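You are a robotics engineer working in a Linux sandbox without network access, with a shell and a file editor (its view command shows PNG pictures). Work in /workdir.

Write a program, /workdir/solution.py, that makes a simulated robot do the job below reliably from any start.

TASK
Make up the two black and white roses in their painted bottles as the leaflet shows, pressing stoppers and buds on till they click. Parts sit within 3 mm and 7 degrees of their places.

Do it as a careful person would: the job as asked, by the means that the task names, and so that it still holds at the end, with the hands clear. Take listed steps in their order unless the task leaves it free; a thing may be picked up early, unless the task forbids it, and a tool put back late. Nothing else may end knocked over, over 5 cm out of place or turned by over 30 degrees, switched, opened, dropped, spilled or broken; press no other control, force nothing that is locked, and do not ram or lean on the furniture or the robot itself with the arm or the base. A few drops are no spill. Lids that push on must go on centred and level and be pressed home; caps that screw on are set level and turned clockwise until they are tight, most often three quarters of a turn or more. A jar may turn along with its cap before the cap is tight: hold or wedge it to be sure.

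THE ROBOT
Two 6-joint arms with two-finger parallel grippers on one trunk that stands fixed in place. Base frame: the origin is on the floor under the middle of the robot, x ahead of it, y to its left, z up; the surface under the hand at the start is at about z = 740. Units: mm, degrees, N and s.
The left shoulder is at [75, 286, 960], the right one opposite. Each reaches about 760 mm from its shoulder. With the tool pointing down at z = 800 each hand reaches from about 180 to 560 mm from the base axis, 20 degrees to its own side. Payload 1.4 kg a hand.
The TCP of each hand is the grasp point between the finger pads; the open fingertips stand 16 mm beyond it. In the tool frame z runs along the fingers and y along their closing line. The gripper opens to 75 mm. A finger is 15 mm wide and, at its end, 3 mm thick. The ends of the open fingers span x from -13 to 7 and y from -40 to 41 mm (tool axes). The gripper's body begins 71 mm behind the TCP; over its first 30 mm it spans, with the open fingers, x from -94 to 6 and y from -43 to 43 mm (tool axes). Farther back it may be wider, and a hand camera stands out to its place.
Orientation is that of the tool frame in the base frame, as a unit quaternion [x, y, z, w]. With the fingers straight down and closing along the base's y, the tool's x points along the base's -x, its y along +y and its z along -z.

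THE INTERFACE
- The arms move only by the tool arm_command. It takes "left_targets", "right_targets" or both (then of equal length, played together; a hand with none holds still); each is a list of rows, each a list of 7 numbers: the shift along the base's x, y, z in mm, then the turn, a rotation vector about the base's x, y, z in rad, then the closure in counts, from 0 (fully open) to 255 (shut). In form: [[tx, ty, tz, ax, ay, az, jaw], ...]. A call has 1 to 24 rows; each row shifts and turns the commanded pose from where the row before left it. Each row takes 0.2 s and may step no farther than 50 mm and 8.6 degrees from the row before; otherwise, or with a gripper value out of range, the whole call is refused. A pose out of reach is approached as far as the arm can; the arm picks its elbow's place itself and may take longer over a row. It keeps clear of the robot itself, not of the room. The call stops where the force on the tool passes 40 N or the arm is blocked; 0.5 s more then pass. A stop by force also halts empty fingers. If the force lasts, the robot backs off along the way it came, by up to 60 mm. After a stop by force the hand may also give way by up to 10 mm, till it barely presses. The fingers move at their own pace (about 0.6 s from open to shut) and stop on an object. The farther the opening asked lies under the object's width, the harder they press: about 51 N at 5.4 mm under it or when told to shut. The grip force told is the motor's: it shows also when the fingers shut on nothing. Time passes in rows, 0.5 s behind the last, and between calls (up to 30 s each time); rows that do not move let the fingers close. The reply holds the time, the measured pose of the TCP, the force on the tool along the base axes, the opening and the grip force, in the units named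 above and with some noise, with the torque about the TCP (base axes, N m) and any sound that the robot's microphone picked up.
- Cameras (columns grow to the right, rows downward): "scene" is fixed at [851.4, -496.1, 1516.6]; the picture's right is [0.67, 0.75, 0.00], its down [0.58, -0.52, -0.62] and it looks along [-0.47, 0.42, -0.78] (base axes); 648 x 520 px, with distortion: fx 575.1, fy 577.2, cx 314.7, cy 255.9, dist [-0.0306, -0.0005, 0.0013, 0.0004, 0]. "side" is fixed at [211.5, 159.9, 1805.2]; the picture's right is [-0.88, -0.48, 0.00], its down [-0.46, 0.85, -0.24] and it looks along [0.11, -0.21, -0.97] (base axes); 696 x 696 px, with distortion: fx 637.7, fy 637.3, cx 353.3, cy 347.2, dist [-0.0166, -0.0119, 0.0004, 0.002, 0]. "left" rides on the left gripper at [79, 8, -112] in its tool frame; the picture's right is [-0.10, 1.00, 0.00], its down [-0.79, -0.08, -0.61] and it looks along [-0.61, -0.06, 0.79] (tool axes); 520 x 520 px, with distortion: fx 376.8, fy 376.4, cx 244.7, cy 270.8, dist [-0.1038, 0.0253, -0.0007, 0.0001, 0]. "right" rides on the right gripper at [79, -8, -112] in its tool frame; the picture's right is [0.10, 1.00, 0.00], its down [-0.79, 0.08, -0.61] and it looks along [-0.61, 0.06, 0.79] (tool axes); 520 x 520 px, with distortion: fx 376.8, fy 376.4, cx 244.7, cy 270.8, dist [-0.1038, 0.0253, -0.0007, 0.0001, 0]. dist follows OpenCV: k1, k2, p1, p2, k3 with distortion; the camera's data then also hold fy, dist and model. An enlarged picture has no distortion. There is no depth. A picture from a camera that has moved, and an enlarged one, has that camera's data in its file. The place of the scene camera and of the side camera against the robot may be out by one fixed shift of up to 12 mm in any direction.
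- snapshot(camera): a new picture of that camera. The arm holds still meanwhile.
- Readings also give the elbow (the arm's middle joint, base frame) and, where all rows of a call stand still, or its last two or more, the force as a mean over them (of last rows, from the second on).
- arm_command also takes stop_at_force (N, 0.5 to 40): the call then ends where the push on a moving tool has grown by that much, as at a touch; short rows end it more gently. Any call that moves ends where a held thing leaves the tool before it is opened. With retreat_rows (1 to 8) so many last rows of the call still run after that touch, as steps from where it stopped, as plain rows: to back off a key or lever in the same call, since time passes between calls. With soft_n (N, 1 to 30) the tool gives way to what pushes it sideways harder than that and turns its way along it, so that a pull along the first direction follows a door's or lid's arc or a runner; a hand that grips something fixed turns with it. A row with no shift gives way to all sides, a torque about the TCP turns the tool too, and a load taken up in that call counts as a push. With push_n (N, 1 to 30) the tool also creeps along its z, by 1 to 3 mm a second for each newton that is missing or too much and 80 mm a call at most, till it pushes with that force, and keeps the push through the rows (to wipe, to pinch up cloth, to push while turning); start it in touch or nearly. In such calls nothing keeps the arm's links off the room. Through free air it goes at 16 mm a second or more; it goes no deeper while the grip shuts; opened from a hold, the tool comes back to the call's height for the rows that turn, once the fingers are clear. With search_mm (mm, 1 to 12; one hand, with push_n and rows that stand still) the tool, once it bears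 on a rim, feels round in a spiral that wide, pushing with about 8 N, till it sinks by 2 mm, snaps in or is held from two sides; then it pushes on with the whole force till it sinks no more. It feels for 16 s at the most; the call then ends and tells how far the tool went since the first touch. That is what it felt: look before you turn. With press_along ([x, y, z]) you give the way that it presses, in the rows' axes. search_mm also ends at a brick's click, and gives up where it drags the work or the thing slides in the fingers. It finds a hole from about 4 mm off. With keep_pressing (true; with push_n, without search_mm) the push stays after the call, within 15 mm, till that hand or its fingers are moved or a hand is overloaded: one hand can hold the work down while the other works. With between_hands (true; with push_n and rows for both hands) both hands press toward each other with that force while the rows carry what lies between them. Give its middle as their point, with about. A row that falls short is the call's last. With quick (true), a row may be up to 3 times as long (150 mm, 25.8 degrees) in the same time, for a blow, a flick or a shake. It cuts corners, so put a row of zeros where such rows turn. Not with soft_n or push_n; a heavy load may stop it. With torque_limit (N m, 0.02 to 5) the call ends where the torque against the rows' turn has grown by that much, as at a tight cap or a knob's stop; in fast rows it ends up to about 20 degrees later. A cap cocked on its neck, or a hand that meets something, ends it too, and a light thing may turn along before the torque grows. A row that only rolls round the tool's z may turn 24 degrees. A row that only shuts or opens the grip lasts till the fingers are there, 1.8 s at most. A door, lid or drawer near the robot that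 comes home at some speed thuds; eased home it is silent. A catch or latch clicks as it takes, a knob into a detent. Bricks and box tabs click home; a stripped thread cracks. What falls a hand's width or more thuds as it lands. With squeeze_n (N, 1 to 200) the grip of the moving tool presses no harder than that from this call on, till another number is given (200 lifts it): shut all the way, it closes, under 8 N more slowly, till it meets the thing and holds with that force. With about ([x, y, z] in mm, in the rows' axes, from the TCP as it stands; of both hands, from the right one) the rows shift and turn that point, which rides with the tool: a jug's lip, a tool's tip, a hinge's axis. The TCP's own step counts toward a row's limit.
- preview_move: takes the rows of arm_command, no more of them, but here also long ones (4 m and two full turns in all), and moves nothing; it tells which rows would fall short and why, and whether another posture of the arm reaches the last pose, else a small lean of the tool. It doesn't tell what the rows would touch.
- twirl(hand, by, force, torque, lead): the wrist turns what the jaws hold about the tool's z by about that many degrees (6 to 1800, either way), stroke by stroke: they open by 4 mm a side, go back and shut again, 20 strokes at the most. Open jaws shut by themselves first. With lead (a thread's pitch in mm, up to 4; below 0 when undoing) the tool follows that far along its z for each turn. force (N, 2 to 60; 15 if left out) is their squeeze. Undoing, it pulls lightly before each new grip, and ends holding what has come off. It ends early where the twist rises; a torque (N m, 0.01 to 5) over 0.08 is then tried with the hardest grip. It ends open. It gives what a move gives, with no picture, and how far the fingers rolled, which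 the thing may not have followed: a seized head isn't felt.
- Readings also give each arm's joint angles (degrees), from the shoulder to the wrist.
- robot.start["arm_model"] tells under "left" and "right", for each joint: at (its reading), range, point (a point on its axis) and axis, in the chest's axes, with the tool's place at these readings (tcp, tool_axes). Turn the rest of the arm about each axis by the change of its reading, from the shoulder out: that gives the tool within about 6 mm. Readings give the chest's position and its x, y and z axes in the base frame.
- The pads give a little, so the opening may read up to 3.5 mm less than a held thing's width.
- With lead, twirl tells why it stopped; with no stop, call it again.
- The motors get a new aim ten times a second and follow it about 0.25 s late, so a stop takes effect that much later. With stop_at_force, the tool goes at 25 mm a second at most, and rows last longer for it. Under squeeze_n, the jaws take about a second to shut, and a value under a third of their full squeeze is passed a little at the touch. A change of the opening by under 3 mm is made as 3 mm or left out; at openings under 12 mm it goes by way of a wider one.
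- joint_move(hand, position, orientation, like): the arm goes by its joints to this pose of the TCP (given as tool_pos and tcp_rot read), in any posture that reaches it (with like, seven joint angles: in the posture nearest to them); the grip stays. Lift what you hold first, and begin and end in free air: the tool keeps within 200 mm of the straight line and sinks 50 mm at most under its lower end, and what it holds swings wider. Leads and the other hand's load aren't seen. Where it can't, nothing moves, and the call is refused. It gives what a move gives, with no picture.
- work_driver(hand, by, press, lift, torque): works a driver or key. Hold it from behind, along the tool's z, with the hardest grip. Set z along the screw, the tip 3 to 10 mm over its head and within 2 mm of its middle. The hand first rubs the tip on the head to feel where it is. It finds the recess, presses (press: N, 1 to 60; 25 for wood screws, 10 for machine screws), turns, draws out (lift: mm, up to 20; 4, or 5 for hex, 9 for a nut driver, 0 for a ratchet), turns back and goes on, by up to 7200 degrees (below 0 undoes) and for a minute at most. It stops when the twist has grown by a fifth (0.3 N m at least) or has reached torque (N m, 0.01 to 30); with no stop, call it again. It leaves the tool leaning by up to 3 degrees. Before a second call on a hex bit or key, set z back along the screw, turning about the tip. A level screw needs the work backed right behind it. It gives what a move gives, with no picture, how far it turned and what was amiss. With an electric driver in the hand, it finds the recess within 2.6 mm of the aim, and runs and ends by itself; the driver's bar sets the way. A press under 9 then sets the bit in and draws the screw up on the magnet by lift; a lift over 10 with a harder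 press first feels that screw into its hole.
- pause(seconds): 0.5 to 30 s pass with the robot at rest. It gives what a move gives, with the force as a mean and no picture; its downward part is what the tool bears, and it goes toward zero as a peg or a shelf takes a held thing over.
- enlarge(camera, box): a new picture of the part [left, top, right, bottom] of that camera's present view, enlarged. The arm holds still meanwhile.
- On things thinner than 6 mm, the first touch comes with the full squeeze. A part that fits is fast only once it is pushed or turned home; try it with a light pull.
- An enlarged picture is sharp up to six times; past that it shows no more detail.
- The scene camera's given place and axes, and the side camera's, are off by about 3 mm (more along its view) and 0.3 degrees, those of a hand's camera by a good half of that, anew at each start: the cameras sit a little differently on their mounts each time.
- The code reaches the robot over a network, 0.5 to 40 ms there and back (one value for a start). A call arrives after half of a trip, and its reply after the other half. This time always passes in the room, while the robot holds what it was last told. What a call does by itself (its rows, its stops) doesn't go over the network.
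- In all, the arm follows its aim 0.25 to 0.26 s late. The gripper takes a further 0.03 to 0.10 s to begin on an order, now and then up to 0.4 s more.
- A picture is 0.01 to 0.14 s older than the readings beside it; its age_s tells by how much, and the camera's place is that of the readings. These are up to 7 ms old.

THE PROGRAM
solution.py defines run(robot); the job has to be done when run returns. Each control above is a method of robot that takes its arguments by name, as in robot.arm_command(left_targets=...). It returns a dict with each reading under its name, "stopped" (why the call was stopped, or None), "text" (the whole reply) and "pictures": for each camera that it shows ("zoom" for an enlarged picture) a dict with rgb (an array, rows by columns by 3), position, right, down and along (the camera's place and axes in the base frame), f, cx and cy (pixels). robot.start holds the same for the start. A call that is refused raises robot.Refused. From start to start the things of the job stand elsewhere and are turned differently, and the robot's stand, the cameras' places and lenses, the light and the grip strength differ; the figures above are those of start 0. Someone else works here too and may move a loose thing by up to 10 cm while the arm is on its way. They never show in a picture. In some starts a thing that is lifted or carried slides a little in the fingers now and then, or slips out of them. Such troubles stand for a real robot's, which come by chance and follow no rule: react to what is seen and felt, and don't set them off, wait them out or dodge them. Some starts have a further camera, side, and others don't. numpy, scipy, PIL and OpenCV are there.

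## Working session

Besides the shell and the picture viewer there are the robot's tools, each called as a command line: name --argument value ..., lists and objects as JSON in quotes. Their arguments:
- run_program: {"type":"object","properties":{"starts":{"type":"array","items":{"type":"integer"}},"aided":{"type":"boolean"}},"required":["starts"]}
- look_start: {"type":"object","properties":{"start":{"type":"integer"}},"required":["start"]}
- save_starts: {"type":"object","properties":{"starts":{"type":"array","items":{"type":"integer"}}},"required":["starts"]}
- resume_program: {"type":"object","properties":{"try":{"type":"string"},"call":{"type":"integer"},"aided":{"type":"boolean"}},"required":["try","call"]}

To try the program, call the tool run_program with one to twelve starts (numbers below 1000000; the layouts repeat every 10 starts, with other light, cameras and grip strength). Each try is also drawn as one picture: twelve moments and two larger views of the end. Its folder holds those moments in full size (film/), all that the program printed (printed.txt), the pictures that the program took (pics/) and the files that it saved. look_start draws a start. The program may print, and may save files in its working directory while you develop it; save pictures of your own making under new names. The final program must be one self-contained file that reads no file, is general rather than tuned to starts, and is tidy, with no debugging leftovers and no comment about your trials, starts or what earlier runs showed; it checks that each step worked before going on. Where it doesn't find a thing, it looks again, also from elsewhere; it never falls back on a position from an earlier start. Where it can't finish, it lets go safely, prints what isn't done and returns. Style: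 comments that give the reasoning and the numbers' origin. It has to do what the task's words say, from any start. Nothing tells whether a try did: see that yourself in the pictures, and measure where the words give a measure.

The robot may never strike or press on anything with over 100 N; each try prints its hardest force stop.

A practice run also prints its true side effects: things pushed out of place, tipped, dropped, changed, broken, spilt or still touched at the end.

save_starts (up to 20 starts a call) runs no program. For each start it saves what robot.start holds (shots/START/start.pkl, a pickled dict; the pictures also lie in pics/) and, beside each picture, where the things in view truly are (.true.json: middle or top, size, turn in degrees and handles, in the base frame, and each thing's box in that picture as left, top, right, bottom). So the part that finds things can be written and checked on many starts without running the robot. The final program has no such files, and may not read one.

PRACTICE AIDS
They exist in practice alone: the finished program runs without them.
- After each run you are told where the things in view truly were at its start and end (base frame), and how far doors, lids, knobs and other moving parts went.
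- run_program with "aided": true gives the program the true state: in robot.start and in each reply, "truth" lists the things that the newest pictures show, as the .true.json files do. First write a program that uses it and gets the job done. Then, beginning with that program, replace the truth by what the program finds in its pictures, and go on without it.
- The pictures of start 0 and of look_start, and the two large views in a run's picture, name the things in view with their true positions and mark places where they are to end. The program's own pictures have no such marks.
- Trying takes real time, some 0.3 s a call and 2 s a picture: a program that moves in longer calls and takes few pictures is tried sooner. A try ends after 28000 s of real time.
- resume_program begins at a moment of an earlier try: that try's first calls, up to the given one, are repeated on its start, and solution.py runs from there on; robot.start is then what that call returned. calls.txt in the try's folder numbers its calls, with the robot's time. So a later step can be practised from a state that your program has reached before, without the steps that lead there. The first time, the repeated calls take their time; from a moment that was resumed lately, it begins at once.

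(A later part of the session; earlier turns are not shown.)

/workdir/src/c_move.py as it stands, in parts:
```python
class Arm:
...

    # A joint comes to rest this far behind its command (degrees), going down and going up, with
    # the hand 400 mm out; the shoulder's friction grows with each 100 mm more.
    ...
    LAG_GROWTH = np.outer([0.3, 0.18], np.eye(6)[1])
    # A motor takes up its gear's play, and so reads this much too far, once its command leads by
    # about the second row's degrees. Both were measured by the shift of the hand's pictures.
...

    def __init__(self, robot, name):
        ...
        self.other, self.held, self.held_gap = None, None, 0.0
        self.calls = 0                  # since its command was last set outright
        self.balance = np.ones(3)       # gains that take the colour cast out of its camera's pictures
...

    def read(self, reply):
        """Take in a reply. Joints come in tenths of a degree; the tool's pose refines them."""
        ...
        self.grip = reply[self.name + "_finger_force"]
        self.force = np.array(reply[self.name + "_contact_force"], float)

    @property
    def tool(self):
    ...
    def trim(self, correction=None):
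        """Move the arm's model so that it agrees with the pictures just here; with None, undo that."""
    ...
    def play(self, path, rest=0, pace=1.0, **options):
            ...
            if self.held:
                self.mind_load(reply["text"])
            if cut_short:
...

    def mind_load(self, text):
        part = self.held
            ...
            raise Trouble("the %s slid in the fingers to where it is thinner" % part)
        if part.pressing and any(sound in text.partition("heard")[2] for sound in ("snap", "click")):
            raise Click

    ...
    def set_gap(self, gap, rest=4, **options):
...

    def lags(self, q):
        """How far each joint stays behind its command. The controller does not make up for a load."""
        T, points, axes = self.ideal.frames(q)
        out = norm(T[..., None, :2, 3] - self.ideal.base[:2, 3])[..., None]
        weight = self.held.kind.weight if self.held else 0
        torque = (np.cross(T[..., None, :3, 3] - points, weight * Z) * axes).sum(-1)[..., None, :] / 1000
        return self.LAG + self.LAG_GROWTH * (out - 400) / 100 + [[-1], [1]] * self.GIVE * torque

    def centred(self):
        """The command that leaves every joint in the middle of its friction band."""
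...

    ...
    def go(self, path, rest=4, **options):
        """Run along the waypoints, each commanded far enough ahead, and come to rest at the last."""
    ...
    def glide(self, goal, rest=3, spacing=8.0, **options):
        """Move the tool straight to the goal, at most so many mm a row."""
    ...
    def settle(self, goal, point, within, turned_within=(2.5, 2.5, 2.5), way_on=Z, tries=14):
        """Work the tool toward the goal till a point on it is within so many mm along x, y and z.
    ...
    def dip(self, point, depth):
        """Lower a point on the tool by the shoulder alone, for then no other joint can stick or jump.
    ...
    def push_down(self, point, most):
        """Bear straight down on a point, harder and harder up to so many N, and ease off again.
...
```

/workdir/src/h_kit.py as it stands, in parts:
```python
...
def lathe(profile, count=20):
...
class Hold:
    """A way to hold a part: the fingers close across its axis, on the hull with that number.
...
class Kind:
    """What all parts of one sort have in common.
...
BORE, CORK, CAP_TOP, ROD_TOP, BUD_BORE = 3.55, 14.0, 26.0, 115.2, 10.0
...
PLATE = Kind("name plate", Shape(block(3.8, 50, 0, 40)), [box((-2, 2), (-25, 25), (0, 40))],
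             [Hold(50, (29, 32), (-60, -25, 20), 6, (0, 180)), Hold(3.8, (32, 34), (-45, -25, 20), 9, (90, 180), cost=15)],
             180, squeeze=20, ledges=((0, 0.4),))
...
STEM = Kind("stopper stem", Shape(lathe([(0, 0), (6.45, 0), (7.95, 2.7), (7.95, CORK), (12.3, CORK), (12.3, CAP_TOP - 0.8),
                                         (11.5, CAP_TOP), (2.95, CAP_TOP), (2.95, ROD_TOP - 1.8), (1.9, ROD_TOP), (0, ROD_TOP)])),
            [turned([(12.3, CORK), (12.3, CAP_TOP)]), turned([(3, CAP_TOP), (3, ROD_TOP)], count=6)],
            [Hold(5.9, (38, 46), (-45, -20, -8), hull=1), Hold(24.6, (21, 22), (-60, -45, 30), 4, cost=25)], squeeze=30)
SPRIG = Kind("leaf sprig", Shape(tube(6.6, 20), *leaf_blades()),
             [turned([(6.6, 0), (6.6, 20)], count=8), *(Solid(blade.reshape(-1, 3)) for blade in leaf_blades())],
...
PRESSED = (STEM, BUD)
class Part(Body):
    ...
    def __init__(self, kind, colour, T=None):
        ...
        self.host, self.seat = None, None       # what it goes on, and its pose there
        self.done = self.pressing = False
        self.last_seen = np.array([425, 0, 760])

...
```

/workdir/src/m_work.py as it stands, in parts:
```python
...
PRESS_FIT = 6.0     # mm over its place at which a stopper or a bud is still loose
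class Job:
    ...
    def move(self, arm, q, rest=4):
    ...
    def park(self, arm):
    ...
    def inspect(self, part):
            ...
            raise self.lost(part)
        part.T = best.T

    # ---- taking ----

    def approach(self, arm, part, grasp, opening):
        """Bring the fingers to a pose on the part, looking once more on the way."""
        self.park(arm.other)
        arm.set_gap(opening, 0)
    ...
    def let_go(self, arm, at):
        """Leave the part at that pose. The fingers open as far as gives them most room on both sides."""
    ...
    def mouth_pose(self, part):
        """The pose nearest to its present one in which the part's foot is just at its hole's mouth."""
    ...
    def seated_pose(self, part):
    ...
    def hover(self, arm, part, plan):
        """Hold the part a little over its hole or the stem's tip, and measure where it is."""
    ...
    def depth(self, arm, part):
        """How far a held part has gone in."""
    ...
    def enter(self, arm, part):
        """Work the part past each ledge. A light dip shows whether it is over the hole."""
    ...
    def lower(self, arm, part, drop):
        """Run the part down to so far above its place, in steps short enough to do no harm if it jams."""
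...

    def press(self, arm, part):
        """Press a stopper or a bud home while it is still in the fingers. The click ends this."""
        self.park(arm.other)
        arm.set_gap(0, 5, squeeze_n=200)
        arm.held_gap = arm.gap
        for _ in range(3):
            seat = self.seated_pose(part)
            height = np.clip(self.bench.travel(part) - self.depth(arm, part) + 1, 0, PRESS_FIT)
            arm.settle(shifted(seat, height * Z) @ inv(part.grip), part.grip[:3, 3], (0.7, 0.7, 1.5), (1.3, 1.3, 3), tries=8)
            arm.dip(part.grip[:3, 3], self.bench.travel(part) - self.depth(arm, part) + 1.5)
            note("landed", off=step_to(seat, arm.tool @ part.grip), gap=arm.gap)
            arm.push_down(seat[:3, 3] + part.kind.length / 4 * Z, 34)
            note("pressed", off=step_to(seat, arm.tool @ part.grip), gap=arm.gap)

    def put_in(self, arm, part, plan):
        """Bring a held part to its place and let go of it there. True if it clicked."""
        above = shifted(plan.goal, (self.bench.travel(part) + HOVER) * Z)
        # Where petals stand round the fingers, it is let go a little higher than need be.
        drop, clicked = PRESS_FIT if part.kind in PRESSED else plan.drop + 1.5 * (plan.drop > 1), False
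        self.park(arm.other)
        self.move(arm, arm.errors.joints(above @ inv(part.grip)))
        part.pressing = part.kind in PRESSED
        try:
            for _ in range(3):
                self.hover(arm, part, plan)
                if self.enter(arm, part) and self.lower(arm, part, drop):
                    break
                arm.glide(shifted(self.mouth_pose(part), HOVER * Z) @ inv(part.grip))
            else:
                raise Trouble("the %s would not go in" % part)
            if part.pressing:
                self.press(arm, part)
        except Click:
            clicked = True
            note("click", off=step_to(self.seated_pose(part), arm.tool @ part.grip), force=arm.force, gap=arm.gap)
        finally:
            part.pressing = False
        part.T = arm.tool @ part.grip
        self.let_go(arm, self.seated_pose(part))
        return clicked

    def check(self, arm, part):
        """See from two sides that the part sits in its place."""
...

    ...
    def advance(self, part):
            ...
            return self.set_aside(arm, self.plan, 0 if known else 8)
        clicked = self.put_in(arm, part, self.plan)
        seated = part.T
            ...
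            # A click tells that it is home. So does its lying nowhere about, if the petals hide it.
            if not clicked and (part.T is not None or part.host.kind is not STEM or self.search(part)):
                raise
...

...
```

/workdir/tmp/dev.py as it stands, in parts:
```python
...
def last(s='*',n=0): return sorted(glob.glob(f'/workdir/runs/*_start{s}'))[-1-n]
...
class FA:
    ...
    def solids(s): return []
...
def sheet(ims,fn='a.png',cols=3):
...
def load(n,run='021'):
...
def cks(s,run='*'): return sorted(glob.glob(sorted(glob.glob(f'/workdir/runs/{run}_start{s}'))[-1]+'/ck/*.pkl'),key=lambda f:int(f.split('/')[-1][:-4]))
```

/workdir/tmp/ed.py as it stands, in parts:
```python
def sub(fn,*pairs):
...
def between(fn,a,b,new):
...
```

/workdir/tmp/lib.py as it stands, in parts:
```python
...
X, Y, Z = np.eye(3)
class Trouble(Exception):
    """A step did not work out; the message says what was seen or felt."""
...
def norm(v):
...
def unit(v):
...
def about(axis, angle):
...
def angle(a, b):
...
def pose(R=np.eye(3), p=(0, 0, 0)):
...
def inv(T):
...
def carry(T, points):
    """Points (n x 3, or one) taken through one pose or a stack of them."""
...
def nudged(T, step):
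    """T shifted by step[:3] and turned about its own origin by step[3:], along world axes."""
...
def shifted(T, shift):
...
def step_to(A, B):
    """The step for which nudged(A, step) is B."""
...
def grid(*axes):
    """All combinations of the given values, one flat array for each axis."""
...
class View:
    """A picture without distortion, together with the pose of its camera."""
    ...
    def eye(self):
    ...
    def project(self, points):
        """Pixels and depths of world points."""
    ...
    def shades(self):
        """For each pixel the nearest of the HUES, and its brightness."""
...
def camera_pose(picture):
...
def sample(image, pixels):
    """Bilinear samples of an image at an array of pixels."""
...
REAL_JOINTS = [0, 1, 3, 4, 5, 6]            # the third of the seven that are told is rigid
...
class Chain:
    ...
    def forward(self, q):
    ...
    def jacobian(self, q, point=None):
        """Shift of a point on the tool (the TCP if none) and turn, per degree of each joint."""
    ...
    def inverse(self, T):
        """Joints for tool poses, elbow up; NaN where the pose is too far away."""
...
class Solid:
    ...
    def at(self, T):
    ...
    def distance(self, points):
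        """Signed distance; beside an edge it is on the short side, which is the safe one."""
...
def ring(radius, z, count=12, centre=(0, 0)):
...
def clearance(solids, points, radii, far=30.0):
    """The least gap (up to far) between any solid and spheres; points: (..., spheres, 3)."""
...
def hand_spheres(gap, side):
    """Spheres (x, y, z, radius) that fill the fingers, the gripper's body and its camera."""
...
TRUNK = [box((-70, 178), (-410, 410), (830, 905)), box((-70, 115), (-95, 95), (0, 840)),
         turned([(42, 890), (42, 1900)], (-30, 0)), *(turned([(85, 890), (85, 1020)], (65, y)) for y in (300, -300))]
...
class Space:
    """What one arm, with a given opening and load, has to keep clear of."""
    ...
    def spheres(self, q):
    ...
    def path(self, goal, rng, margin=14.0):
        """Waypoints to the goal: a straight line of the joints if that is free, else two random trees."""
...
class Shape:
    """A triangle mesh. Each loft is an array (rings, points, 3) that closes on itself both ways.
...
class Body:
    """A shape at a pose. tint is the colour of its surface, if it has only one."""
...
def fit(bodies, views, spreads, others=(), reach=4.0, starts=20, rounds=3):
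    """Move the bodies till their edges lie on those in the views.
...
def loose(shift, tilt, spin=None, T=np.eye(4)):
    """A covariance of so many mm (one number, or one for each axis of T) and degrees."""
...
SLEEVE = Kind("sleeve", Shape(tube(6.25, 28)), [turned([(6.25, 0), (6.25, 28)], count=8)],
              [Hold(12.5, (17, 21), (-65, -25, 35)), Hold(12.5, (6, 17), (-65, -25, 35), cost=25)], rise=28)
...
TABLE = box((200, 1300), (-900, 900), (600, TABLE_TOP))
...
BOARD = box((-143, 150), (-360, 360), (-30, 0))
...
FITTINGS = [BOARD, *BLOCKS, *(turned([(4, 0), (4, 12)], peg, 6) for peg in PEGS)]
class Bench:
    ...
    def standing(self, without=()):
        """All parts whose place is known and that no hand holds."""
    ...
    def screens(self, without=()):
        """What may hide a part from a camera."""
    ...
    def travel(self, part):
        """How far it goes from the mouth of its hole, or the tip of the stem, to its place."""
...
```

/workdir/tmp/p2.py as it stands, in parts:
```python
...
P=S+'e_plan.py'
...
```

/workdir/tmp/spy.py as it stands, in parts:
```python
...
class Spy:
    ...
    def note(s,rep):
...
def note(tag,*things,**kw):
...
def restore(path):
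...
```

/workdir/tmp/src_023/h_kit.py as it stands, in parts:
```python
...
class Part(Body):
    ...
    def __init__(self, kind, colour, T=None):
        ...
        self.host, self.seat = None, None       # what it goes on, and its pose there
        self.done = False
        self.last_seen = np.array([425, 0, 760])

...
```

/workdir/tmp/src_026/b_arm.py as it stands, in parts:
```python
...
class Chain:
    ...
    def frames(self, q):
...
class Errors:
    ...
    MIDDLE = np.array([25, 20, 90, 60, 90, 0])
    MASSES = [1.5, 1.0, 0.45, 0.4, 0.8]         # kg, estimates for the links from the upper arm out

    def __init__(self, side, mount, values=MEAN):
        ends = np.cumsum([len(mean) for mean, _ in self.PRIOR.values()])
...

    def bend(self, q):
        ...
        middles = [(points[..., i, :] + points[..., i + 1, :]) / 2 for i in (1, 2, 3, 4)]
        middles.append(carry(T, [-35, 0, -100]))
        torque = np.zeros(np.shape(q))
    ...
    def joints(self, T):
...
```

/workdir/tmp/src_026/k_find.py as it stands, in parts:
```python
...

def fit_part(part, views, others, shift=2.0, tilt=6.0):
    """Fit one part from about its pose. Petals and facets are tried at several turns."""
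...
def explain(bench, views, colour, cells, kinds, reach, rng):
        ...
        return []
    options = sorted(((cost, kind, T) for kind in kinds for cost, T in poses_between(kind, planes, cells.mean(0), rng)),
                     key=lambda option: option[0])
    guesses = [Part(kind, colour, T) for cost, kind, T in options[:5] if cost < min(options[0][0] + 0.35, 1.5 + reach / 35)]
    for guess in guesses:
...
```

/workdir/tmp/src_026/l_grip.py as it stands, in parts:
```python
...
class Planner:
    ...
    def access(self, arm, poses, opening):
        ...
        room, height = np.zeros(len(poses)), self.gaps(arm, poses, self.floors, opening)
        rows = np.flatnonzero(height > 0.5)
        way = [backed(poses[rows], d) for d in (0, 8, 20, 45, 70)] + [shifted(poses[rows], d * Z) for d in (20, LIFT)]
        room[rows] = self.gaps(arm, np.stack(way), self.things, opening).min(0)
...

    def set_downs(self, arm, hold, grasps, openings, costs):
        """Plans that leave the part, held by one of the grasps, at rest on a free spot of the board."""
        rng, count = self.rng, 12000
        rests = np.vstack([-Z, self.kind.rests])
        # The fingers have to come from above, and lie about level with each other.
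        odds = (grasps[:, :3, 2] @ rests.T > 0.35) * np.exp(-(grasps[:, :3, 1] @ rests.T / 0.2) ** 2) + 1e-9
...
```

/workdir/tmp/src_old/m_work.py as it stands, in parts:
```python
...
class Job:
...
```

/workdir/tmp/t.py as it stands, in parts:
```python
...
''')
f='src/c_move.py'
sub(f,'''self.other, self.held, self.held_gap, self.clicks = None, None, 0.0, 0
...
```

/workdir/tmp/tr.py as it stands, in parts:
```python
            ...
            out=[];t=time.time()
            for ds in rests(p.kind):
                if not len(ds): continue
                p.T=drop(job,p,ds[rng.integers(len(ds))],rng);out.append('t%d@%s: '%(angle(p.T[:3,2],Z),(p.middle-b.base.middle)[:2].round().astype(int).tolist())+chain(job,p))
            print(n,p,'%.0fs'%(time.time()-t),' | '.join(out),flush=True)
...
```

View /workdir/tmp/a.png

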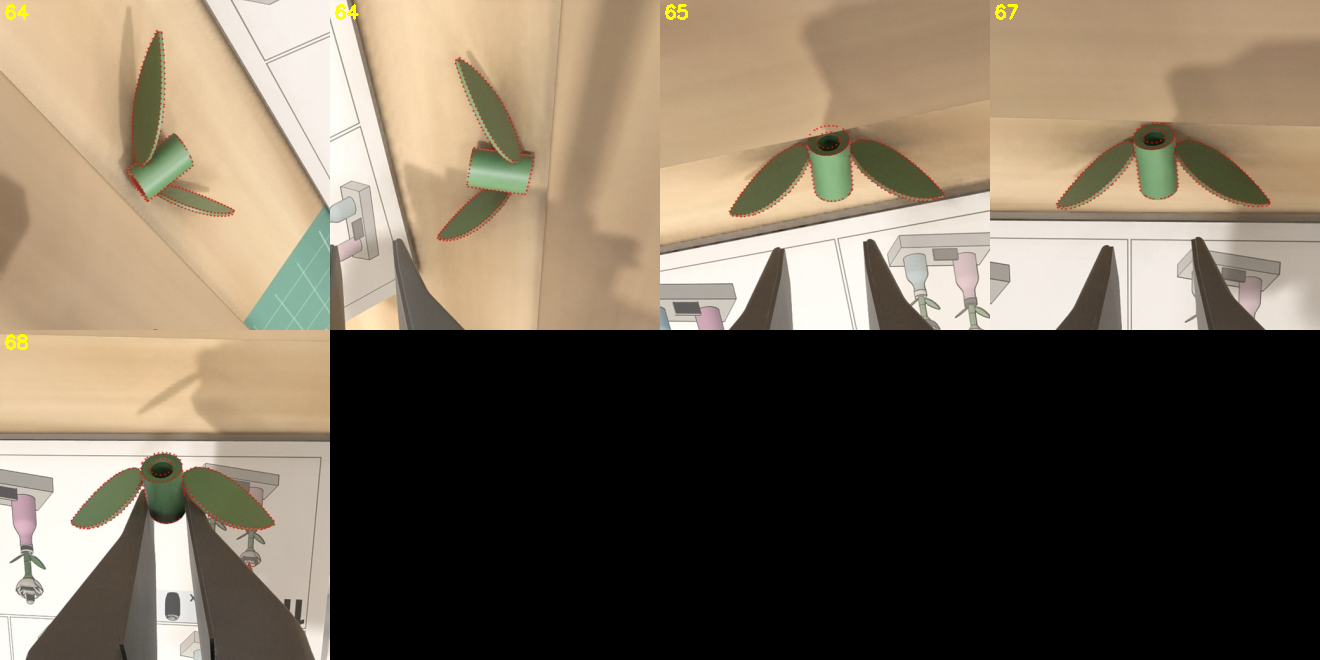

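```bash
cd /workdir/tmp && cat > t2.py <<'E'
from dev import *
for s,ck,n,calls in ((63,773,65,(783,785,788,793)),(63,795,67,(806,816)),(53,596,51,(603,608,613)),(53,568,48,(576,586))):
    f=[c for c in cks(s) if abs(int(c.split('/')[-1][:-4])-ck)<6][0];job=restore(f);L=pickle.load(open(last(s)+'/calls.pkl','rb'));o=pickle.load(open(last(s)+'/ov/%03d.pkl'%n,'rb'))
    p=job.bench.parts[o['part']];p.T=o['T'][o['part']+1];arm=job.arms[0];arm.trim()
    for c in calls:
        rp=L[c-1][2];q=np.array(rp['left_joint angles'])[REAL_JOINTS];P,r=Space(arm,[],gap=rp['left_finger_gap']).spheres(q)
        g={'leaflet':[job.bench.leaflet],'hub':p.solids()[:1],'leaves':p.solids()[1:],'board':[BOARD.at(job.bench.board)],'table':[TABLE]}
        print(s,c,{k:round(float(clearance(v,P[None],r)[0]),1) for k,v in g.items()},'sphere',(job.bench.leaflet.distance(P)-r).argmin(),len(r))
E
python3 t2.py
```

```text
63 783 {'leaflet': 30.0, 'hub': 3.9, 'leaves': 5.2, 'board': 22.2, 'table': 18.6} sphere 0 127
63 785 {'leaflet': 30.0, 'hub': 3.4, 'leaves': 5.0, 'board': 23.0, 'table': 18.8} sphere 0 127
63 788 {'leaflet': 30.0, 'hub': 5.4, 'leaves': 6.6, 'board': 26.5, 'table': 19.0} sphere 0 127
63 793 {'leaflet': 29.8, 'hub': 6.2, 'leaves': 8.2, 'board': 27.2, 'table': 19.2} sphere 0 127
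63 806 {'leaflet': 30.0, 'hub': 4.0, 'leaves': 7.2, 'board': 27.6, 'table': 18.6} sphere 0 127
63 816 {'leaflet': 27.7, 'hub': 1.2, 'leaves': -0.8, 'board': 19.7, 'table': 4.7} sphere 0 127
53 603 {'leaflet': 30.0, 'hub': 4.6, 'leaves': 0.2, 'board': 16.5, 'table': 25.2} sphere 88 127
53 608 {'leaflet': 30.0, 'hub': 4.2, 'leaves': 0.3, 'board': 16.6, 'table': 25.3} sphere 88 127
53 613 {'leaflet': 30.0, 'hub': 4.4, 'leaves': 0.8, 'board': 16.7, 'table': 25.4} sphere 88 127
53 576 {'leaflet': 30.0, 'hub': 5.3, 'leaves': 3.2, 'board': 20.7, 'table': 16.7} sphere 0 127
53 586 {'leaflet': 30.0, 'hub': 4.8, 'leaves': 1.8, 'board': 20.6, 'table': 14.2} sphere 0 127
```

```bash
cd /workdir/tmp && cat > t2.py <<'E'
from dev import *
for s,ck,n,calls in ((63,773,65,(783,785,788,793)),(63,795,67,(806,810,816)),(53,568,48,(576,580,586))):
    f=[c for c in cks(s) if abs(int(c.split('/')[-1][:-4])-ck)<6][0];job=restore(f);L=pickle.load(open(last(s)+'/calls.pkl','rb'));o=pickle.load(open(last(s)+'/ov/%03d.pkl'%n,'rb'))
    p=job.bench.parts[o['part']];p.T=o['T'][o['part']+1];arm=job.arms[0];arm.trim();b=job.bench
    for c in calls:
        rp=L[c-1][2];q=np.array(rp['left_joint angles'])[REAL_JOINTS];P,r=Space(arm,[],gap=rp['left_finger_gap']).spheres(q)
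        g=[(str(x),y) for x in b.standing([p]) for y in x.solids()]+[('fit',y.at(b.board)) for y in FITTINGS]+[('trunk',y) for y in TRUNK]+[('table',TABLE)]
        d=sorted((round(float((y.distance(P)-r).min()),1),nm,int((y.distance(P)-r).argmin())) for nm,y in g)[:3]
        print(s,c,d,'cam',P[117].round(),rp['left_contact_force'],rp['left_torque'])
print(hand_spheres(20,1)[98:].tolist())
E
python3 t2.py;  python3 t1.py 63 805 817 left | cut -c1-190
```

```text
63 783 [(6.8, 'green sleeve', 117), (18.6, 'table', 4), (19.2, 'fit', 117)] cam [515. 187. 810.] [-9.7, 3.1, 4.1] [-0.05, 0.06, -0.01]
63 785 [(8.6, 'green sleeve', 117), (18.2, 'fit', 117), (18.8, 'table', 4)] cam [515. 184. 809.] [-4.9, 1.4, 2.4] [-0.03, 0.06, -0.08]
63 788 [(9.7, 'green sleeve', 117), (17.7, 'fit', 117), (19.0, 'table', 5)] cam [518. 182. 809.] [-7.6, 1.5, 1.8] [-0.04, -0.1, -0.05]
63 793 [(7.9, 'green sleeve', 117), (17.6, 'fit', 117), (19.2, 'table', 5)] cam [519. 183. 809.] [0.1, -0.7, 1.4] [-0.04, -0.05, -0.04]
63 806 [(14.7, 'white base', 117), (18.6, 'table', 4), (25.6, 'pink bottle', 117)] cam [518. 159. 822.] [-10.5, 1.6, 2.5] [0.01, -0.05, 0.05]
63 810 [(5.4, 'white base', 117), (6.8, 'table', 4), (20.6, 'fit', 46)] cam [515. 159. 812.] [-0.3, 0.8, 0.6] [-0.01, -0.07, -0.01]
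63 816 [(3.5, 'white base', 117), (4.7, 'table', 4), (19.5, 'fit', 117)] cam [515. 158. 810.] [2.7, -0.3, -2.0] [0.0, -0.03, 0.02]
53 576 [(8.9, 'green sleeve', 117), (16.7, 'table', 4), (20.7, 'fit', 27)] cam [518. 210. 816.] [-10.1, 3.1, 3.4] [-0.02, -0.07, -0.06]
53 580 [(9.0, 'green sleeve', 117), (18.0, 'table', 4), (22.6, 'fit', 27)] cam [520. 212. 816.] [-0.6, 0.0, 2.3] [0.03, 0.02, 0.0]
53 586 [(6.0, 'green sleeve', 117), (14.2, 'table', 4), (19.7, 'fit', 117)] cam [519. 211. 813.] [-1.9, 0.5, 1.0] [0.04, 0.04, 0.02]
[[-81.0, -30.0, -82.0, 19.0], [-81.0, 0.0, -82.0, 19.0], [-81.0, 30.0, -82.0, 19.0], [-56.0, -30.0, -82.0, 19.0], [-56.0, 0.0, -82.0, 19.0], [-56.0, 30.0, -82.0, 19.0], [-32.0, -30.0, -82.0, 19.0], [-32.0, 0.0, -82.0, 19.0], [-32.0, 30.0, -82.0, 19.0], [-7.0, -30.0, -82.0, 19.0], [-7.0, 0.0, -82.0, 19.0], [-7.0, 30.0, -82.0, 19.0], [-44.0, 0.0, -110.0, 34.0], [-44.0, 0.0, -140.0, 34.0], [-44.0, 0.0, -170.0, 34.0], [-82.0, 0.0, -105.0, 18.0], [5.0, 4.0, -128.0, 14.0], [30.0, 4.0, -128.0, 14.0], [55.0, 4.0, -128.0, 14.0], [88.0, 8.0, -123.0, 30.0]]
806 arm 10 q [12.8 71.  45.2 28.7 94.1 17.3] cmd [-0.2  2.5 -1.1  2.  -0.1 -0.6] peak [  0.3 -11.3  15.6   2.   -0.1  -0.6] F [-10.5, 1.6, 2.5] 
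807 arm 5 q [12.9 71.7 45.6 28.9 94.2 17.3] cmd [ 0.1  0.2 -0.5  0.5 -0.1  0.1] peak [ 0.1  1.9 -0.5  1.2 -0.1  0.1] F [6.3, -1.3, -0.5] 
808 arm 5 q [13.  71.7 45.7 28.8 94.2 17.3] cmd [-0.   0.1 -0.6  0.  -0.1  0.1] peak [-0.   2.2 -0.6  0.  -0.1  0.1] F [3.9, -1.2, 0.0] 
809 arm 5 q [13.  71.8 45.7 28.7 94.4 17.3] cmd [-0.  -0.  -0.1  0.1  0.1  0.1] peak [-0.   2.3 -0.1  0.1  1.6  0.1] F [4.7, -1.0, -0.8] 
810 arm 5 q [12.9 71.8 45.9 28.3 94.4 17.3] cmd [ 0.1 -0.1 -0.3  0.6 -0.   0.1] peak [ 0.1  4.7 -0.3  2.7 -0.   0.1] F [-0.3, 0.8, 0.6] 
811 arm 5 q [12.9 71.8 45.9 28.4 94.3 17.4] cmd [ 0.1 -0.3 -0.3  0.5 -0.2  0. ] peak [ 0.1 -0.3 -0.3  1.7 -1.8  1.3] F [-0.4, 0.6, -1.0] 
812 arm 7 q [12.9 72.2 45.6 27.9 94.1 17.4] cmd [ 0.1 -0.6 -0.   0.9 -0.   0. ] peak [ 0.1  4.4 -0.   2.  -1.8  0. ] F [6.2, -2.6, -0.6] 
813 arm 5 q [12.9 72.2 45.6 27.9 93.9 17.2] cmd [ 0.1 -0.3 -0.   0.9 -0.3  0.1] peak [ 0.1 -0.3 -0.   2.  -1.3 -1.2] F [2.5, -0.6, -0.3] 
814 arm 5 q [12.9 72.2 45.6 28.  93.8 17.3] cmd [ 0.1 -0.3 -0.   0.8 -0.2 -0.1] peak [ 0.1 -0.3 -0.   1.9 -2.6 -0.1] F [2.4, -0.9, -0.7] 
815 arm 5 q [12.9 72.1 45.6 28.1 93.8 17.4] cmd [ 0.1 -0.2 -0.   0.7 -0.   0.1] peak [ 0.1 -0.2 -0.   1.8 -0.   1.4] F [4.5, -0.6, -0.8] 
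816 arm 5 q [12.9 72.2 45.6 28.1 93.6 17.4] cmd [ 0.1 -0.3 -0.   0.7  0.1 -0. ] peak [ 0.1 -0.3 -0.   1.8 -2.2 -0. ] F [2.7, -0.3, -2.0] 
```

```bash
cd /workdir/tmp && cat > t2.py <<'E'
from dev import *
for s,ck,n,calls in ((63,773,65,(783,785,788,793)),(53,568,48,(576,580,586))):
    f=[c for c in cks(s) if abs(int(c.split('/')[-1][:-4])-ck)<6][0];job=restore(f);L=pickle.load(open(last(s)+'/calls.pkl','rb'))
    arm=job.arms[0];arm.trim();b=job.bench;sl=[p for p in b.parts if p.kind is SLEEVE][0];print(sl.T[:3,2:].T,[t['centre'] for t in next(x[2]['truth'] for x in L[calls[0]::-1] if x[2].get('truth')) if 'sleeve' in t['name']])
    for c in calls:
        rp=L[c-1][2];q=np.array(rp['left_joint angles'])[REAL_JOINTS];T=arm.errors.tool(q);top=max((carry(sl.T,z*Z) for z in(0,28)),key=lambda p:p[2])
        print(s,c,'tool',carry(inv(T),top).round(1),'cam(right,down,along)',carry(inv(T@arm.errors.mount),top).round(1))
# a picture of a hand seen by the other
import re
o=[f for f in sorted(glob.glob('../runs/026_start62/ov/*.pkl'))]
d,V,P,T=load(62,'026');st=d['start'];ims=[]
for k in st['pictures']:
    if k in('scene','side'):
        pc=st['pictures'][k];v=View(pc,camera_pose(pc),FA('x'))
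        for h in('left','right'):
            Tt=pose(Rotation.from_quat(st[h+'_tcp_rot']).as_matrix(),st[h+'_tool_pos']);c,dd=v.project(carry(Tt,[50,0,-110]));hh=int(v.f*110/dd)
            ims.append(cv2.resize(cv2.getRectSubPix(v.rgb,(2*hh,2*hh),tuple(map(float,c))),(420,420),interpolation=cv2.INTER_CUBIC))
sheet([(255*(i/255)**.6).astype(np.uint8) for i in ims],cols=2)
E
python3 t2.py
```

```text
[[  0.01   0.01   1.  ]
 [538.06 222.17 748.6 ]] [[481.0, -232.0, 763.0], [538.0, 230.0, 763.0]]
63 783 tool [ 97.6  48.  -87.5] cam(right,down,along) [ 38.6 -34.2   4.9]
63 785 tool [ 98.3  49.9 -88.9] cam(right,down,along) [ 40.4 -34.    3.3]
63 788 tool [100.5  51.1 -90.5] cam(right,down,along) [ 41.4 -34.9   0.6]
63 793 tool [101.   49.5 -91.1] cam(right,down,along) [ 39.7 -34.8  -0.1]
[[ -0.     0.     1.  ]
 [539.02 222.3  749.2 ]] [[481.0, -232.0, 763.0], [538.0, 230.0, 763.0]]
53 576 tool [ 95.9  33.5 -85.7] cam(right,down,along) [ 24.3 -33.6   9.5]
53 580 tool [ 97.4  31.  -85.9] cam(right,down,along) [ 21.6 -34.5   8.5]
53 586 tool [ 94.4  31.4 -87.9] cam(right,down,along) [ 22.4 -30.9   8.7]
```

View /workdir/tmp/a.png

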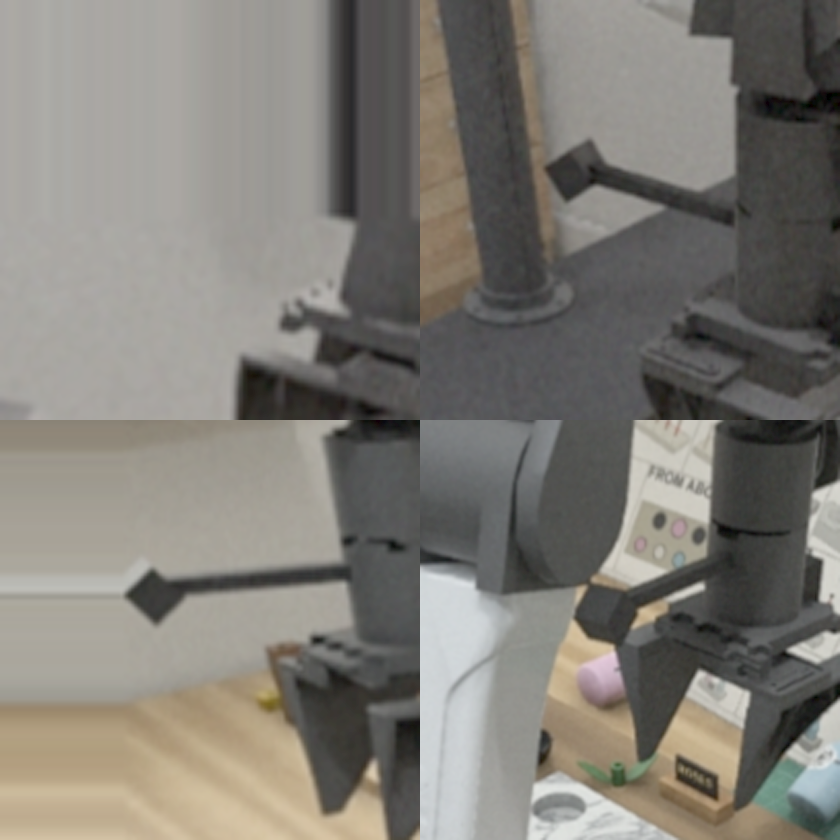

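```bash
cd /workdir/tmp && cat > t2.py <<'E'
from dev import *
R=[]
for dd in sorted(glob.glob('../runs/026_*')):
  job=restore(sorted(glob.glob(dd+'/ck/*.pkl'))[0]);L=pickle.load(open(dd+'/calls.pkl','rb'))
  for arm in job.arms:
    h=arm.name;T=None;qp=None;arm.held=None
    for i,(n,k,rp) in enumerate(L):
        if n=='joint_move' and k['hand']==h: T=pose(Rotation.from_quat(k['orientation']).as_matrix(),k['position'])
        if h+'_joint angles' not in rp: continue
        q=np.array(rp[h+'_joint angles'])[REAL_JOINTS]
        if h+'_targets' in k and T is not None:
            rows=np.array(k[h+'_targets']);P=[T]
            for r in rows: T=nudged(T,np.r_[r[:3],np.degrees(r[3:6])]);P.append(T)
            if len(rows)>5 and np.abs(rows[-2:,:6]).max()<1e-9 and not rp['stopped'] and not(40<rp[h+'_finger_gap']<46 and rp[h+'_finger_force']>25):
                C=arm.ideal.inverse(np.array(P));d=np.diff(C,axis=0);mv=np.flatnonzero(np.abs(d).max(1)>1e-6)
                if len(mv)>3:
                    slow=norm(rows[mv[-1],:3])<10
                    d=d[mv[-3:]];ok=(np.abs(np.sign(d).sum(0))==3)&(np.abs(q-qp)>1.)&(np.abs(d.sum(0))>.4);way=np.sign(d[-1])
                    lag=arm.lags(q);exp=np.where(way>0,lag[1],lag[0]);Tt=arm.ideal.forward(q)
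                    lv=[np.degrees(arm.ideal.jacobian(q,carry(Tt,p))[2])/1000 for p in ([0,0,0.],[-35,0,-100.])]
                    for j in np.flatnonzero(ok): R.append((int(dd[-2:]),slow,j,way[j],lv[0][j],lv[1][j],(C[-1,j]-q[j])*way[j],exp[j]))
        qp=q
R=np.array(R);np.save('lagR.npy',R)
for j in range(6):
  for slow in (1,0):
   s=''
   for w in(-1,1):
    r=R[(R[:,2]==j)&(R[:,3]==w)&(R[:,1]==slow)&(np.abs(R[:,6]-R[:,7])<1.8)]
    s+=' | w%+d n=%4d now %.2f+-%.2f'%(w,len(r),(r[:,6]-r[:,7]).mean(),(r[:,6]-r[:,7]).std())
    for c in(4,5):
      A=np.c_[np.ones(len(r)),np.abs(r[:,c])];x=np.linalg.lstsq(A,r[:,6],rcond=None)[0];s+='  %s %.2f'%(x,(r[:,6]-A@x).std())
   print(j,'slow' if slow else 'fast',s)
E
python3 t2.py
```

```text
0 slow  | w-1 n= 348 now -0.16+-0.12  [0.34 0.  ] 0.12  [0.34 0.  ] 0.12 | w+1 n= 342 now -0.17+-0.15  [0.36 0.  ] 0.15  [0.36 0.  ] 0.15
0 fast  | w-1 n= 660 now -0.29+-0.24  [0.21 0.  ] 0.24  [0.21 0.  ] 0.24 | w+1 n= 899 now -0.34+-0.24  [0.19 0.  ] 0.24  [0.19 0.  ] 0.24
1 slow  | w-1 n= 781 now -0.05+-0.24  [0.21 2.91] 0.24  [0.05 3.43] 0.22 | w+1 n= 473 now 0.08+-0.26  [0.34 2.02] 0.25  [0.17 2.47] 0.24
1 fast  | w-1 n= 456 now -0.15+-0.34  [0.23 2.55] 0.33  [0.04 3.32] 0.30 | w+1 n=1091 now -0.06+-0.34  [0.55 1.15] 0.33  [0.35 1.7 ] 0.32
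2 slow  | w-1 n= 647 now 0.17+-0.37  [0.83 0.86] 0.37  [0.69 1.42] 0.37 | w+1 n= 730 now 0.08+-0.32  [0.3  1.46] 0.30  [0.16 2.05] 0.30
2 fast  | w-1 n= 671 now 0.16+-0.52  [0.89 0.61] 0.52  [0.71 1.3 ] 0.52 | w+1 n= 862 now 0.00+-0.41  [0.43 0.82] 0.41  [0.29 1.39] 0.41
3 slow  | w-1 n= 771 now 0.11+-0.36  [0.61 3.14] 0.33  [0.57 5.25] 0.33 | w+1 n= 695 now 0.10+-0.32  [0.65 1.96] 0.30  [0.64 3.09] 0.30
3 fast  | w-1 n= 905 now 0.10+-0.45  [0.6 2.8] 0.42  [0.57 5.04] 0.42 | w+1 n= 635 now 0.03+-0.39  [0.61 1.64] 0.39  [0.61 2.86] 0.38
4 slow  | w-1 n= 224 now 0.06+-0.24  [0.6  3.48] 0.19  [ 0.56 10.47] 0.18 | w+1 n= 230 now 0.03+-0.22  [0.67 2.51] 0.20  [0.62 7.71] 0.19
4 fast  | w-1 n= 826 now 0.10+-0.29  [0.59 3.54] 0.23  [ 0.56 10.51] 0.22 | w+1 n= 727 now 0.03+-0.23  [0.64 2.72] 0.20  [0.61 8.32] 0.19
5 slow  | w-1 n= 364 now -0.09+-0.19  [0.56 1.37] 0.19  [0.56 6.69] 0.19 | w+1 n= 365 now -0.08+-0.22  [0.59 1.03] 0.22  [0.59 5.03] 0.22
5 fast  | w-1 n= 705 now -0.08+-0.26  [0.56 1.22] 0.26  [0.56 5.98] 0.26 | w+1 n= 860 now -0.09+-0.25  [0.58 1.1 ] 0.25  [0.58 5.36] 0.25
```

```bash
cd /workdir && python3 - <<'E'
import sys;sys.path.insert(0,'tmp')
from ed import *
between('src/c_move.py','    # A joint comes to rest this far','    # A motor takes up',
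'''    # A joint comes to rest this far behind its command (degrees), going down and going up. Friction
    # grows with the load: by the second table for each metre of lever that the hand's weight has.
    LAG = np.array([[0.50, 0.08, 0.62, 0.55, 0.56, 0.60], [0.53, 0.15, 0.14, 0.61, 0.62, 0.62]])
    LAG_GROWTH = np.array([[0, 3.4, 1.4, 5.1, 10.5, 6], [0, 2.5, 2.0, 3.0, 8, 5]])
''')
between('src/c_move.py','    def lags(self, q)','    def centred',
'''    def lags(self, q):
        """How far each joint stays behind its command. It also sags under a part, which the controller ignores."""
        T, points, axes = self.ideal.frames(q)
        hand, part = ((np.cross(carry(T, [spot]) - points, Z) * axes).sum(-1)[..., None, :] / 1000
                      for spot in (Errors.HAND_MIDDLE, 0 * Z))
        weight = self.held.kind.weight if self.held else 0
        return self.LAG + self.LAG_GROWTH * np.abs(hand) + [[-1], [1]] * self.GIVE * weight * part

''')
sub('src/b_arm.py','carry(T, [-35, 0, -100])','carry(T, self.HAND_MIDDLE)',
 "estimates for the links from the upper arm out\n","estimates for the links from the upper arm out\n    HAND_MIDDLE = np.array([-35, 0, -100])      # where the hand's weight acts, in the tool's frame\n")
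# sounds are taken from every reply
sub('src/c_move.py','''        self.force = np.array(reply[self.name + "_contact_force"], float)
''','''        self.force = np.array(reply[self.name + "_contact_force"], float)
        self.clicked |= any(sound in reply.get("text", "").partition("heard")[2] for sound in ("snap", "click"))
''','self.mind_load(reply["text"])','self.mind_load()','def mind_load(self, text)','def mind_load(self)',
'''if part.pressing and any(sound in text.partition("heard")[2] for sound in ("snap", "click")):''','if self.pressing and self.clicked:',
'''        self.calls = 0                  # since''','''        self.pressing = self.clicked = False        # whether a click is awaited, and whether one was heard
        self.calls = 0                  # since''')
sub('src/h_kit.py','self.done = self.pressing = False','self.done = False')
between('src/m_work.py','    def press(self','    def check(self',
'''    def press(self, arm, part):
        """Press a stopper or a bud home while it is still in the fingers. The click ends this."""
        self.park(arm.other)
        arm.set_gap(0, 5, squeeze_n=200)
        arm.held_gap = arm.gap
        for _ in range(3):
            seat = self.seated_pose(part)
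            height = np.clip(self.bench.travel(part) - self.depth(arm, part) + 1, 0, PRESS_FIT)
            arm.settle(shifted(seat, height * Z) @ inv(part.grip), part.grip[:3, 3], (0.7, 0.7, 1.5), (1.3, 1.3, 3), tries=8)
            arm.dip(part.grip[:3, 3], self.bench.travel(part) - self.depth(arm, part) + 1.5)
            note("landed", off=step_to(seat, arm.tool @ part.grip), gap=arm.gap)
            arm.push_down(seat[:3, 3] + part.kind.length / 4 * Z, 34)
            note("pressed", off=step_to(seat, arm.tool @ part.grip), gap=arm.gap)

    def put_in(self, arm, part, plan):
        """Bring a held part to its place and let go of it there; a stopper or a bud only once it has clicked."""
        above = shifted(plan.goal, (self.bench.travel(part) + HOVER) * Z)
        # Where petals stand round the fingers, it is let go a little higher than need be.
        drop = PRESS_FIT if part.kind in PRESSED else plan.drop + 1.5 * (plan.drop > 1)
        self.park(arm.other)
        self.move(arm, arm.errors.joints(above @ inv(part.grip)))
        arm.pressing, arm.clicked = part.kind in PRESSED, False
        try:
            for _ in range(3):
                self.hover(arm, part, plan)
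                if self.enter(arm, part) and self.lower(arm, part, drop):
                    if not arm.pressing:
                        break
                    self.press(arm, part)
                arm.glide(shifted(self.mouth_pose(part), HOVER * Z) @ inv(part.grip))
            else:
                raise Trouble("the %s would not go in" % part)
        except Click:
            pass
            note("click", off=step_to(self.seated_pose(part), arm.tool @ part.grip), force=arm.force, gap=arm.gap)
        finally:
            arm.pressing = False
        part.T = arm.tool @ part.grip
        self.let_go(arm, self.seated_pose(part))

''')
sub('src/m_work.py','clicked = self.put_in(','self.put_in(','if not clicked and (part.T','if part.kind not in PRESSED and (part.T')
E
python3 - <<'E'
import pickle
L=pickle.load(open('/workdir/runs/026_start62/calls.pkl','rb'))
import collections
c=collections.Counter(l for n,k,r in L for l in r['text'].split('\n') if 'heard' in l);print(c)
for i,(n,k,r) in enumerate(L):
    if 'heard' in r['text']: print(i+1,n,[l for l in r['text'].split('\n') if 'heard' in l],r['text'].partition('heard')[2][:200].replace('\n','|'))
E
```

```text
Counter({'heard: snap': 4})
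789 arm_command ['heard: snap'] : snap
852 arm_command ['heard: snap'] : snap
1449 arm_command ['heard: snap'] : snap
1503 arm_command ['heard: snap'] : snap
```

```bash
cd /workdir && python3 - <<'E'
import sys;sys.path.insert(0,'tmp')
from ed import *
sub('src/h_kit.py','''[Hold(5.9, (38, 46), (-45, -20, -8), hull=1), Hold(24.6, (21, 22), (-60, -45, 30), 4, cost=25)], squeeze=30)
''','''[Hold(5.9, (38, 46), (-68, -20, -8), hull=1), Hold(24.6, (21, 22), (-60, -45, 30), 4, cost=25)], squeeze=30)
CAP = Kind("cap of a stem", Shape(lathe([(0, CORK), (12.3, CORK), (12.3, CAP_TOP), (0, CAP_TOP)])), [], [])
''')
sub('src/k_find.py','''def fit_part(part''','''def stem_poses(bench, views, planes, middle, rng):
    """Only a stem's cap has a colour. So it is tried standing there, and lying with the rod pointing every way."""
    cost, cap = min(poses_between(CAP, planes, middle, rng), key=lambda option: option[0])
    if cost > 1.5:
        return []
    middle, (yaw, tilt) = carry(cap, CAP.shape.middle), grid(np.arange(0, 360, 7.5), (81, 95, 109))
    R = np.concatenate([[np.eye(3)], about(Z, yaw) @ about(Y, tilt)])
    bodies = [Body(STEM.shape, T) for T in pose(R, middle - R @ CAP.shape.middle)]
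    views = views_of(views, middle, 45, 4)
    for body in bodies:
        fit([body], views, [loose(3, 4)], bench.screens(), reach=7, starts=5, rounds=1)
    return [(cost, body.T) for body in sorted(bodies, key=lambda body: -body.support)[:2]]


def lettering(T, views):
    """How much the brightness varies along the line where a plate in that pose has its name: some 25
    over gold letters and 3 over plain black. If that face is not in view, a value between the two."""
    y, z = grid(np.arange(-19, 20, 0.5), (26, 28, 30))
    points = carry(T, np.c_[np.full(len(y), -1.9), y, z])
    return max((sample(view.shades[1], view.project(points)[0]).reshape(-1, 3).std(0).mean()
                for view in views if angle(view.eye - T[:3, 3], -T[:3, 0]) < 62), default=10)


def fit_part(part''',
'''    options = sorted(((cost, kind, T) for kind in kinds for cost, T in poses_between(kind, planes, cells.mean(0), rng)),
                     key=lambda option: option[0])
''','''    options = [(cost, kind, T) for kind in kinds - {STEM} for cost, T in poses_between(kind, planes, cells.mean(0), rng)]
    if STEM in kinds:
        options += [(cost, STEM, T) for cost, T in stem_poses(bench, views, planes, cells.mean(0), rng)]
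    options.sort(key=lambda option: option[0])
''')
sub('src/m_work.py','''        part.T = best.T

    # ---- taking''','''        part.T = best.T
        if part.kind is PLATE:
            poses = [best.T @ end @ pose(about(Z, half)) for end in (np.eye(4), PLATE.end_over_end) for half in (0, 180)]
            note("name", scores=[lettering(T, views) for T in poses])
            part.T = max(poses, key=lambda T: lettering(T, views))

    # ---- taking''')
sub('src/l_grip.py','''        rows = np.flatnonzero(height > 0.5)
''','''        if self.kind is PLATE:      # lying flat it is so thin that the fingertips have to touch the board
            height = np.where(height > -2, 12, 0)
        rows = np.flatnonzero(height > 0.5)
''','''        rests = np.vstack([-Z, self.kind.rests])
''','''        rests = self.ways_down()
''','''    def set_downs(self''','''    def ways_down(self):
        """The directions in the part that may point down when it is let go. No hand can turn it right
        over in one go, so one that lies wrong side up is let go aslant, to topple the right way."""
        up = self.part.T[2, :3]
        if self.kind is PLATE and max(up[0], -up[2]) > 0.7:
            return unit([[x, 0, z] for x in (0.3, 0.6, 1) for z in (1, -1)])
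        if 0 < self.kind.period < 180 and up[2] < -0.8:
            return unit(np.vstack([ring(1, z, 36) for z in (-0.5, -0.2, 0.1)]))
        return np.vstack([-Z, self.kind.rests])

    def set_downs(self''')
E
./build.sh tmp/spy.py tmp/e11.py; cd tmp; python3 - <<'E'
import re
s=open('tr.py').read()
s=s.replace("""            for ds in rests(p.kind):
                if not len(ds): continue
""","""            for ds in ([X[None],X[None],-X[None],Z[None]] if p.kind is PLATE else rests(p.kind)):
                if not len(ds) or ds[0][2]<(-.5 if p.kind in(STEM,PLATE) else .9) or (p.kind is STEM and ds[0][2]>.9): continue
""")
open('tr.py','w').write(s)
E
(timeout 560 python3 tr.py plate,stem,calyx,cup 30 31 33 > o1.txt 2>&1 &  timeout 560 python3 tr.py plate,stem,calyx,cup 32 35 36 > o2.txt 2>&1; wait); cat o1.txt o2.txt
```

```text
30 black name plate 136s t89@[-9, -269]: [LOOP black name plate r86(t89)>r-95(t89)>r87(t89)>r91(t89)>l48(t0)] | t89@[98, -113]: r92(t89)>r89(t89)>l47(t0)>l-25$7 | t89@[33, -267]: [NONE black name plate ] | t180@[-37, -210]: [LOOP black name plate l137(t135)>l139(t163)>l162(t163)>l134(t135)>l108(t135)]
30 white stopper stem 8s t95@[129, -213]: r51(t0)>r-20$6
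30 green calyx 2s t180@[37, 117]: [NONE green calyx ]
30 black large cup 2s t180@[-58, 291]: [NONE black large cup ]
30 white medium cup 1s t180@[126, 306]: [NONE white medium cup ]
30 black small cup 1s t180@[117, -59]: [NONE black small cup ]
31 black name plate 89s t89@[-111, -296]: [NONE black name plate ] | t89@[-45, -317]: r-77(t89)>l41(t0)>l-24$7 | t89@[-110, -34]: [NONE black name plate ] | t180@[-98, 311]: [LOOP black name plate l-171(t163)>l-159(t163)>l-158(t163)>l-162(t163)>l-161(t163)]
31 black stopper stem 10s t95@[-58, 79]: r-94(t95)>r-67$32
31 green calyx 1s t180@[68, -30]: [NONE green calyx ]
31 white large cup 2s t180@[96, 116]: [NONE white large cup ]
31 black medium cup 3s t180@[-41, -125]: [NONE black medium cup ]
31 white small cup 3s t180@[-105, 84]: [NONE white small cup ]
33 black name plate 161s t89@[-38, -319]: [LOOP black name plate r-108(t89)>r-111(t89)>r-109(t89)>r-112(t89)>r-114(t89)] | t89@[-115, 19]: [LOOP black name plate l-88(t89)>l-88(t89)>l-91(t89)>l-94(t89)>r44(t0)] | t89@[-99, 292]: [NONE black name plate ] | t180@[-21, -191]: [LOOP black name plate r176(t163)>r161(t163)>r-178(t149)>r-171(t149)>r-168(t149)]
33 black stopper stem 10s t95@[71, 9]: l-57(t0)>l-20$6
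33 green calyx 1s t180@[49, 137]: [NONE green calyx ]
33 white large cup 2s t180@[-85, 164]: [NONE white large cup ]
33 black medium cup 2s t180@[-21, -200]: [NONE black medium cup ]
33 white small cup 2s t180@[39, 128]: [NONE white small cup ]
32 black name plate 71s t89@[121, 309]: [NONE black name plate ] | t89@[116, -105]: [NONE black name plate ] | t89@[-112, -221]: [NONE black name plate ] | t180@[-8, 136]: [LOOP black name plate l150(t149)>l148(t149)>l151(t163)>l150(t163)>l157(t163)]
32 white stopper stem 8s t95@[-103, -102]: l-87(t95)>l-67$34
32 green calyx 2s t180@[-113, -197]: [NONE green calyx ]
32 black large cup 4s t180@[-84, -64]: r-143(t95)>r-61$24
32 white medium cup 3s t180@[-84, 158]: [NONE white medium cup ]
32 black small cup 2s t180@[-87, 162]: [NONE black small cup ]
35 black name plate 143s t89@[-120, -31]: [LOOP black name plate l-105(t89)>l-110(t89)>l-116(t89)>l-112(t89)>l-114(t89)] | t89@[-80, -60]: r66(t89)>r74(t89)>r42(t0)>r-25$9 | t89@[-101, 132]: [NONE black name plate ] | t180@[-32, -256]: [LOOP black name plate r156(t163)>r178(t163)>r177(t149)>r-153(t149)>r158(t135)]
35 black stopper stem 22s t95@[-70, 69]: r-123(t95)>r-88(t95)>r-67$58
35 green calyx 2s t180@[-33, -228]: [NONE green calyx ]
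35 white large cup 2s t180@[-23, -219]: [NONE white large cup ]
35 black medium cup 2s t180@[-48, 214]: [NONE black medium cup ]
35 white small cup 2s t180@[20, -121]: [NONE white small cup ]
36 black name plate 139s t89@[-84, -113]: [LOOP black name plate r-105(t89)>r-115(t89)>r-110(t89)>r-125(t89)>l-92(t89)] | t89@[114, -187]: [LOOP black name plate r76(t89)>r70(t89)>r80(t89)>r89(t89)>r88(t89)] | t89@[39, -316]: [NONE black name plate ] | t180@[-99, -16]: [LOOP black name plate l166(t163)>r117(t149)>r126(t149)>r120(t135)>r135(t149)]
36 white stopper stem 8s t95@[-75, -38]: l69(t95)>l-65$32
36 green calyx 1s t180@[98, -122]: [NONE green calyx ]
36 black large cup 2s t180@[-43, -174]: [NONE black large cup ]
36 white medium cup 1s t180@[112, 119]: [NONE white medium cup ]
36 black small cup 2s t180@[34, -140]: [NONE black small cup ]
```

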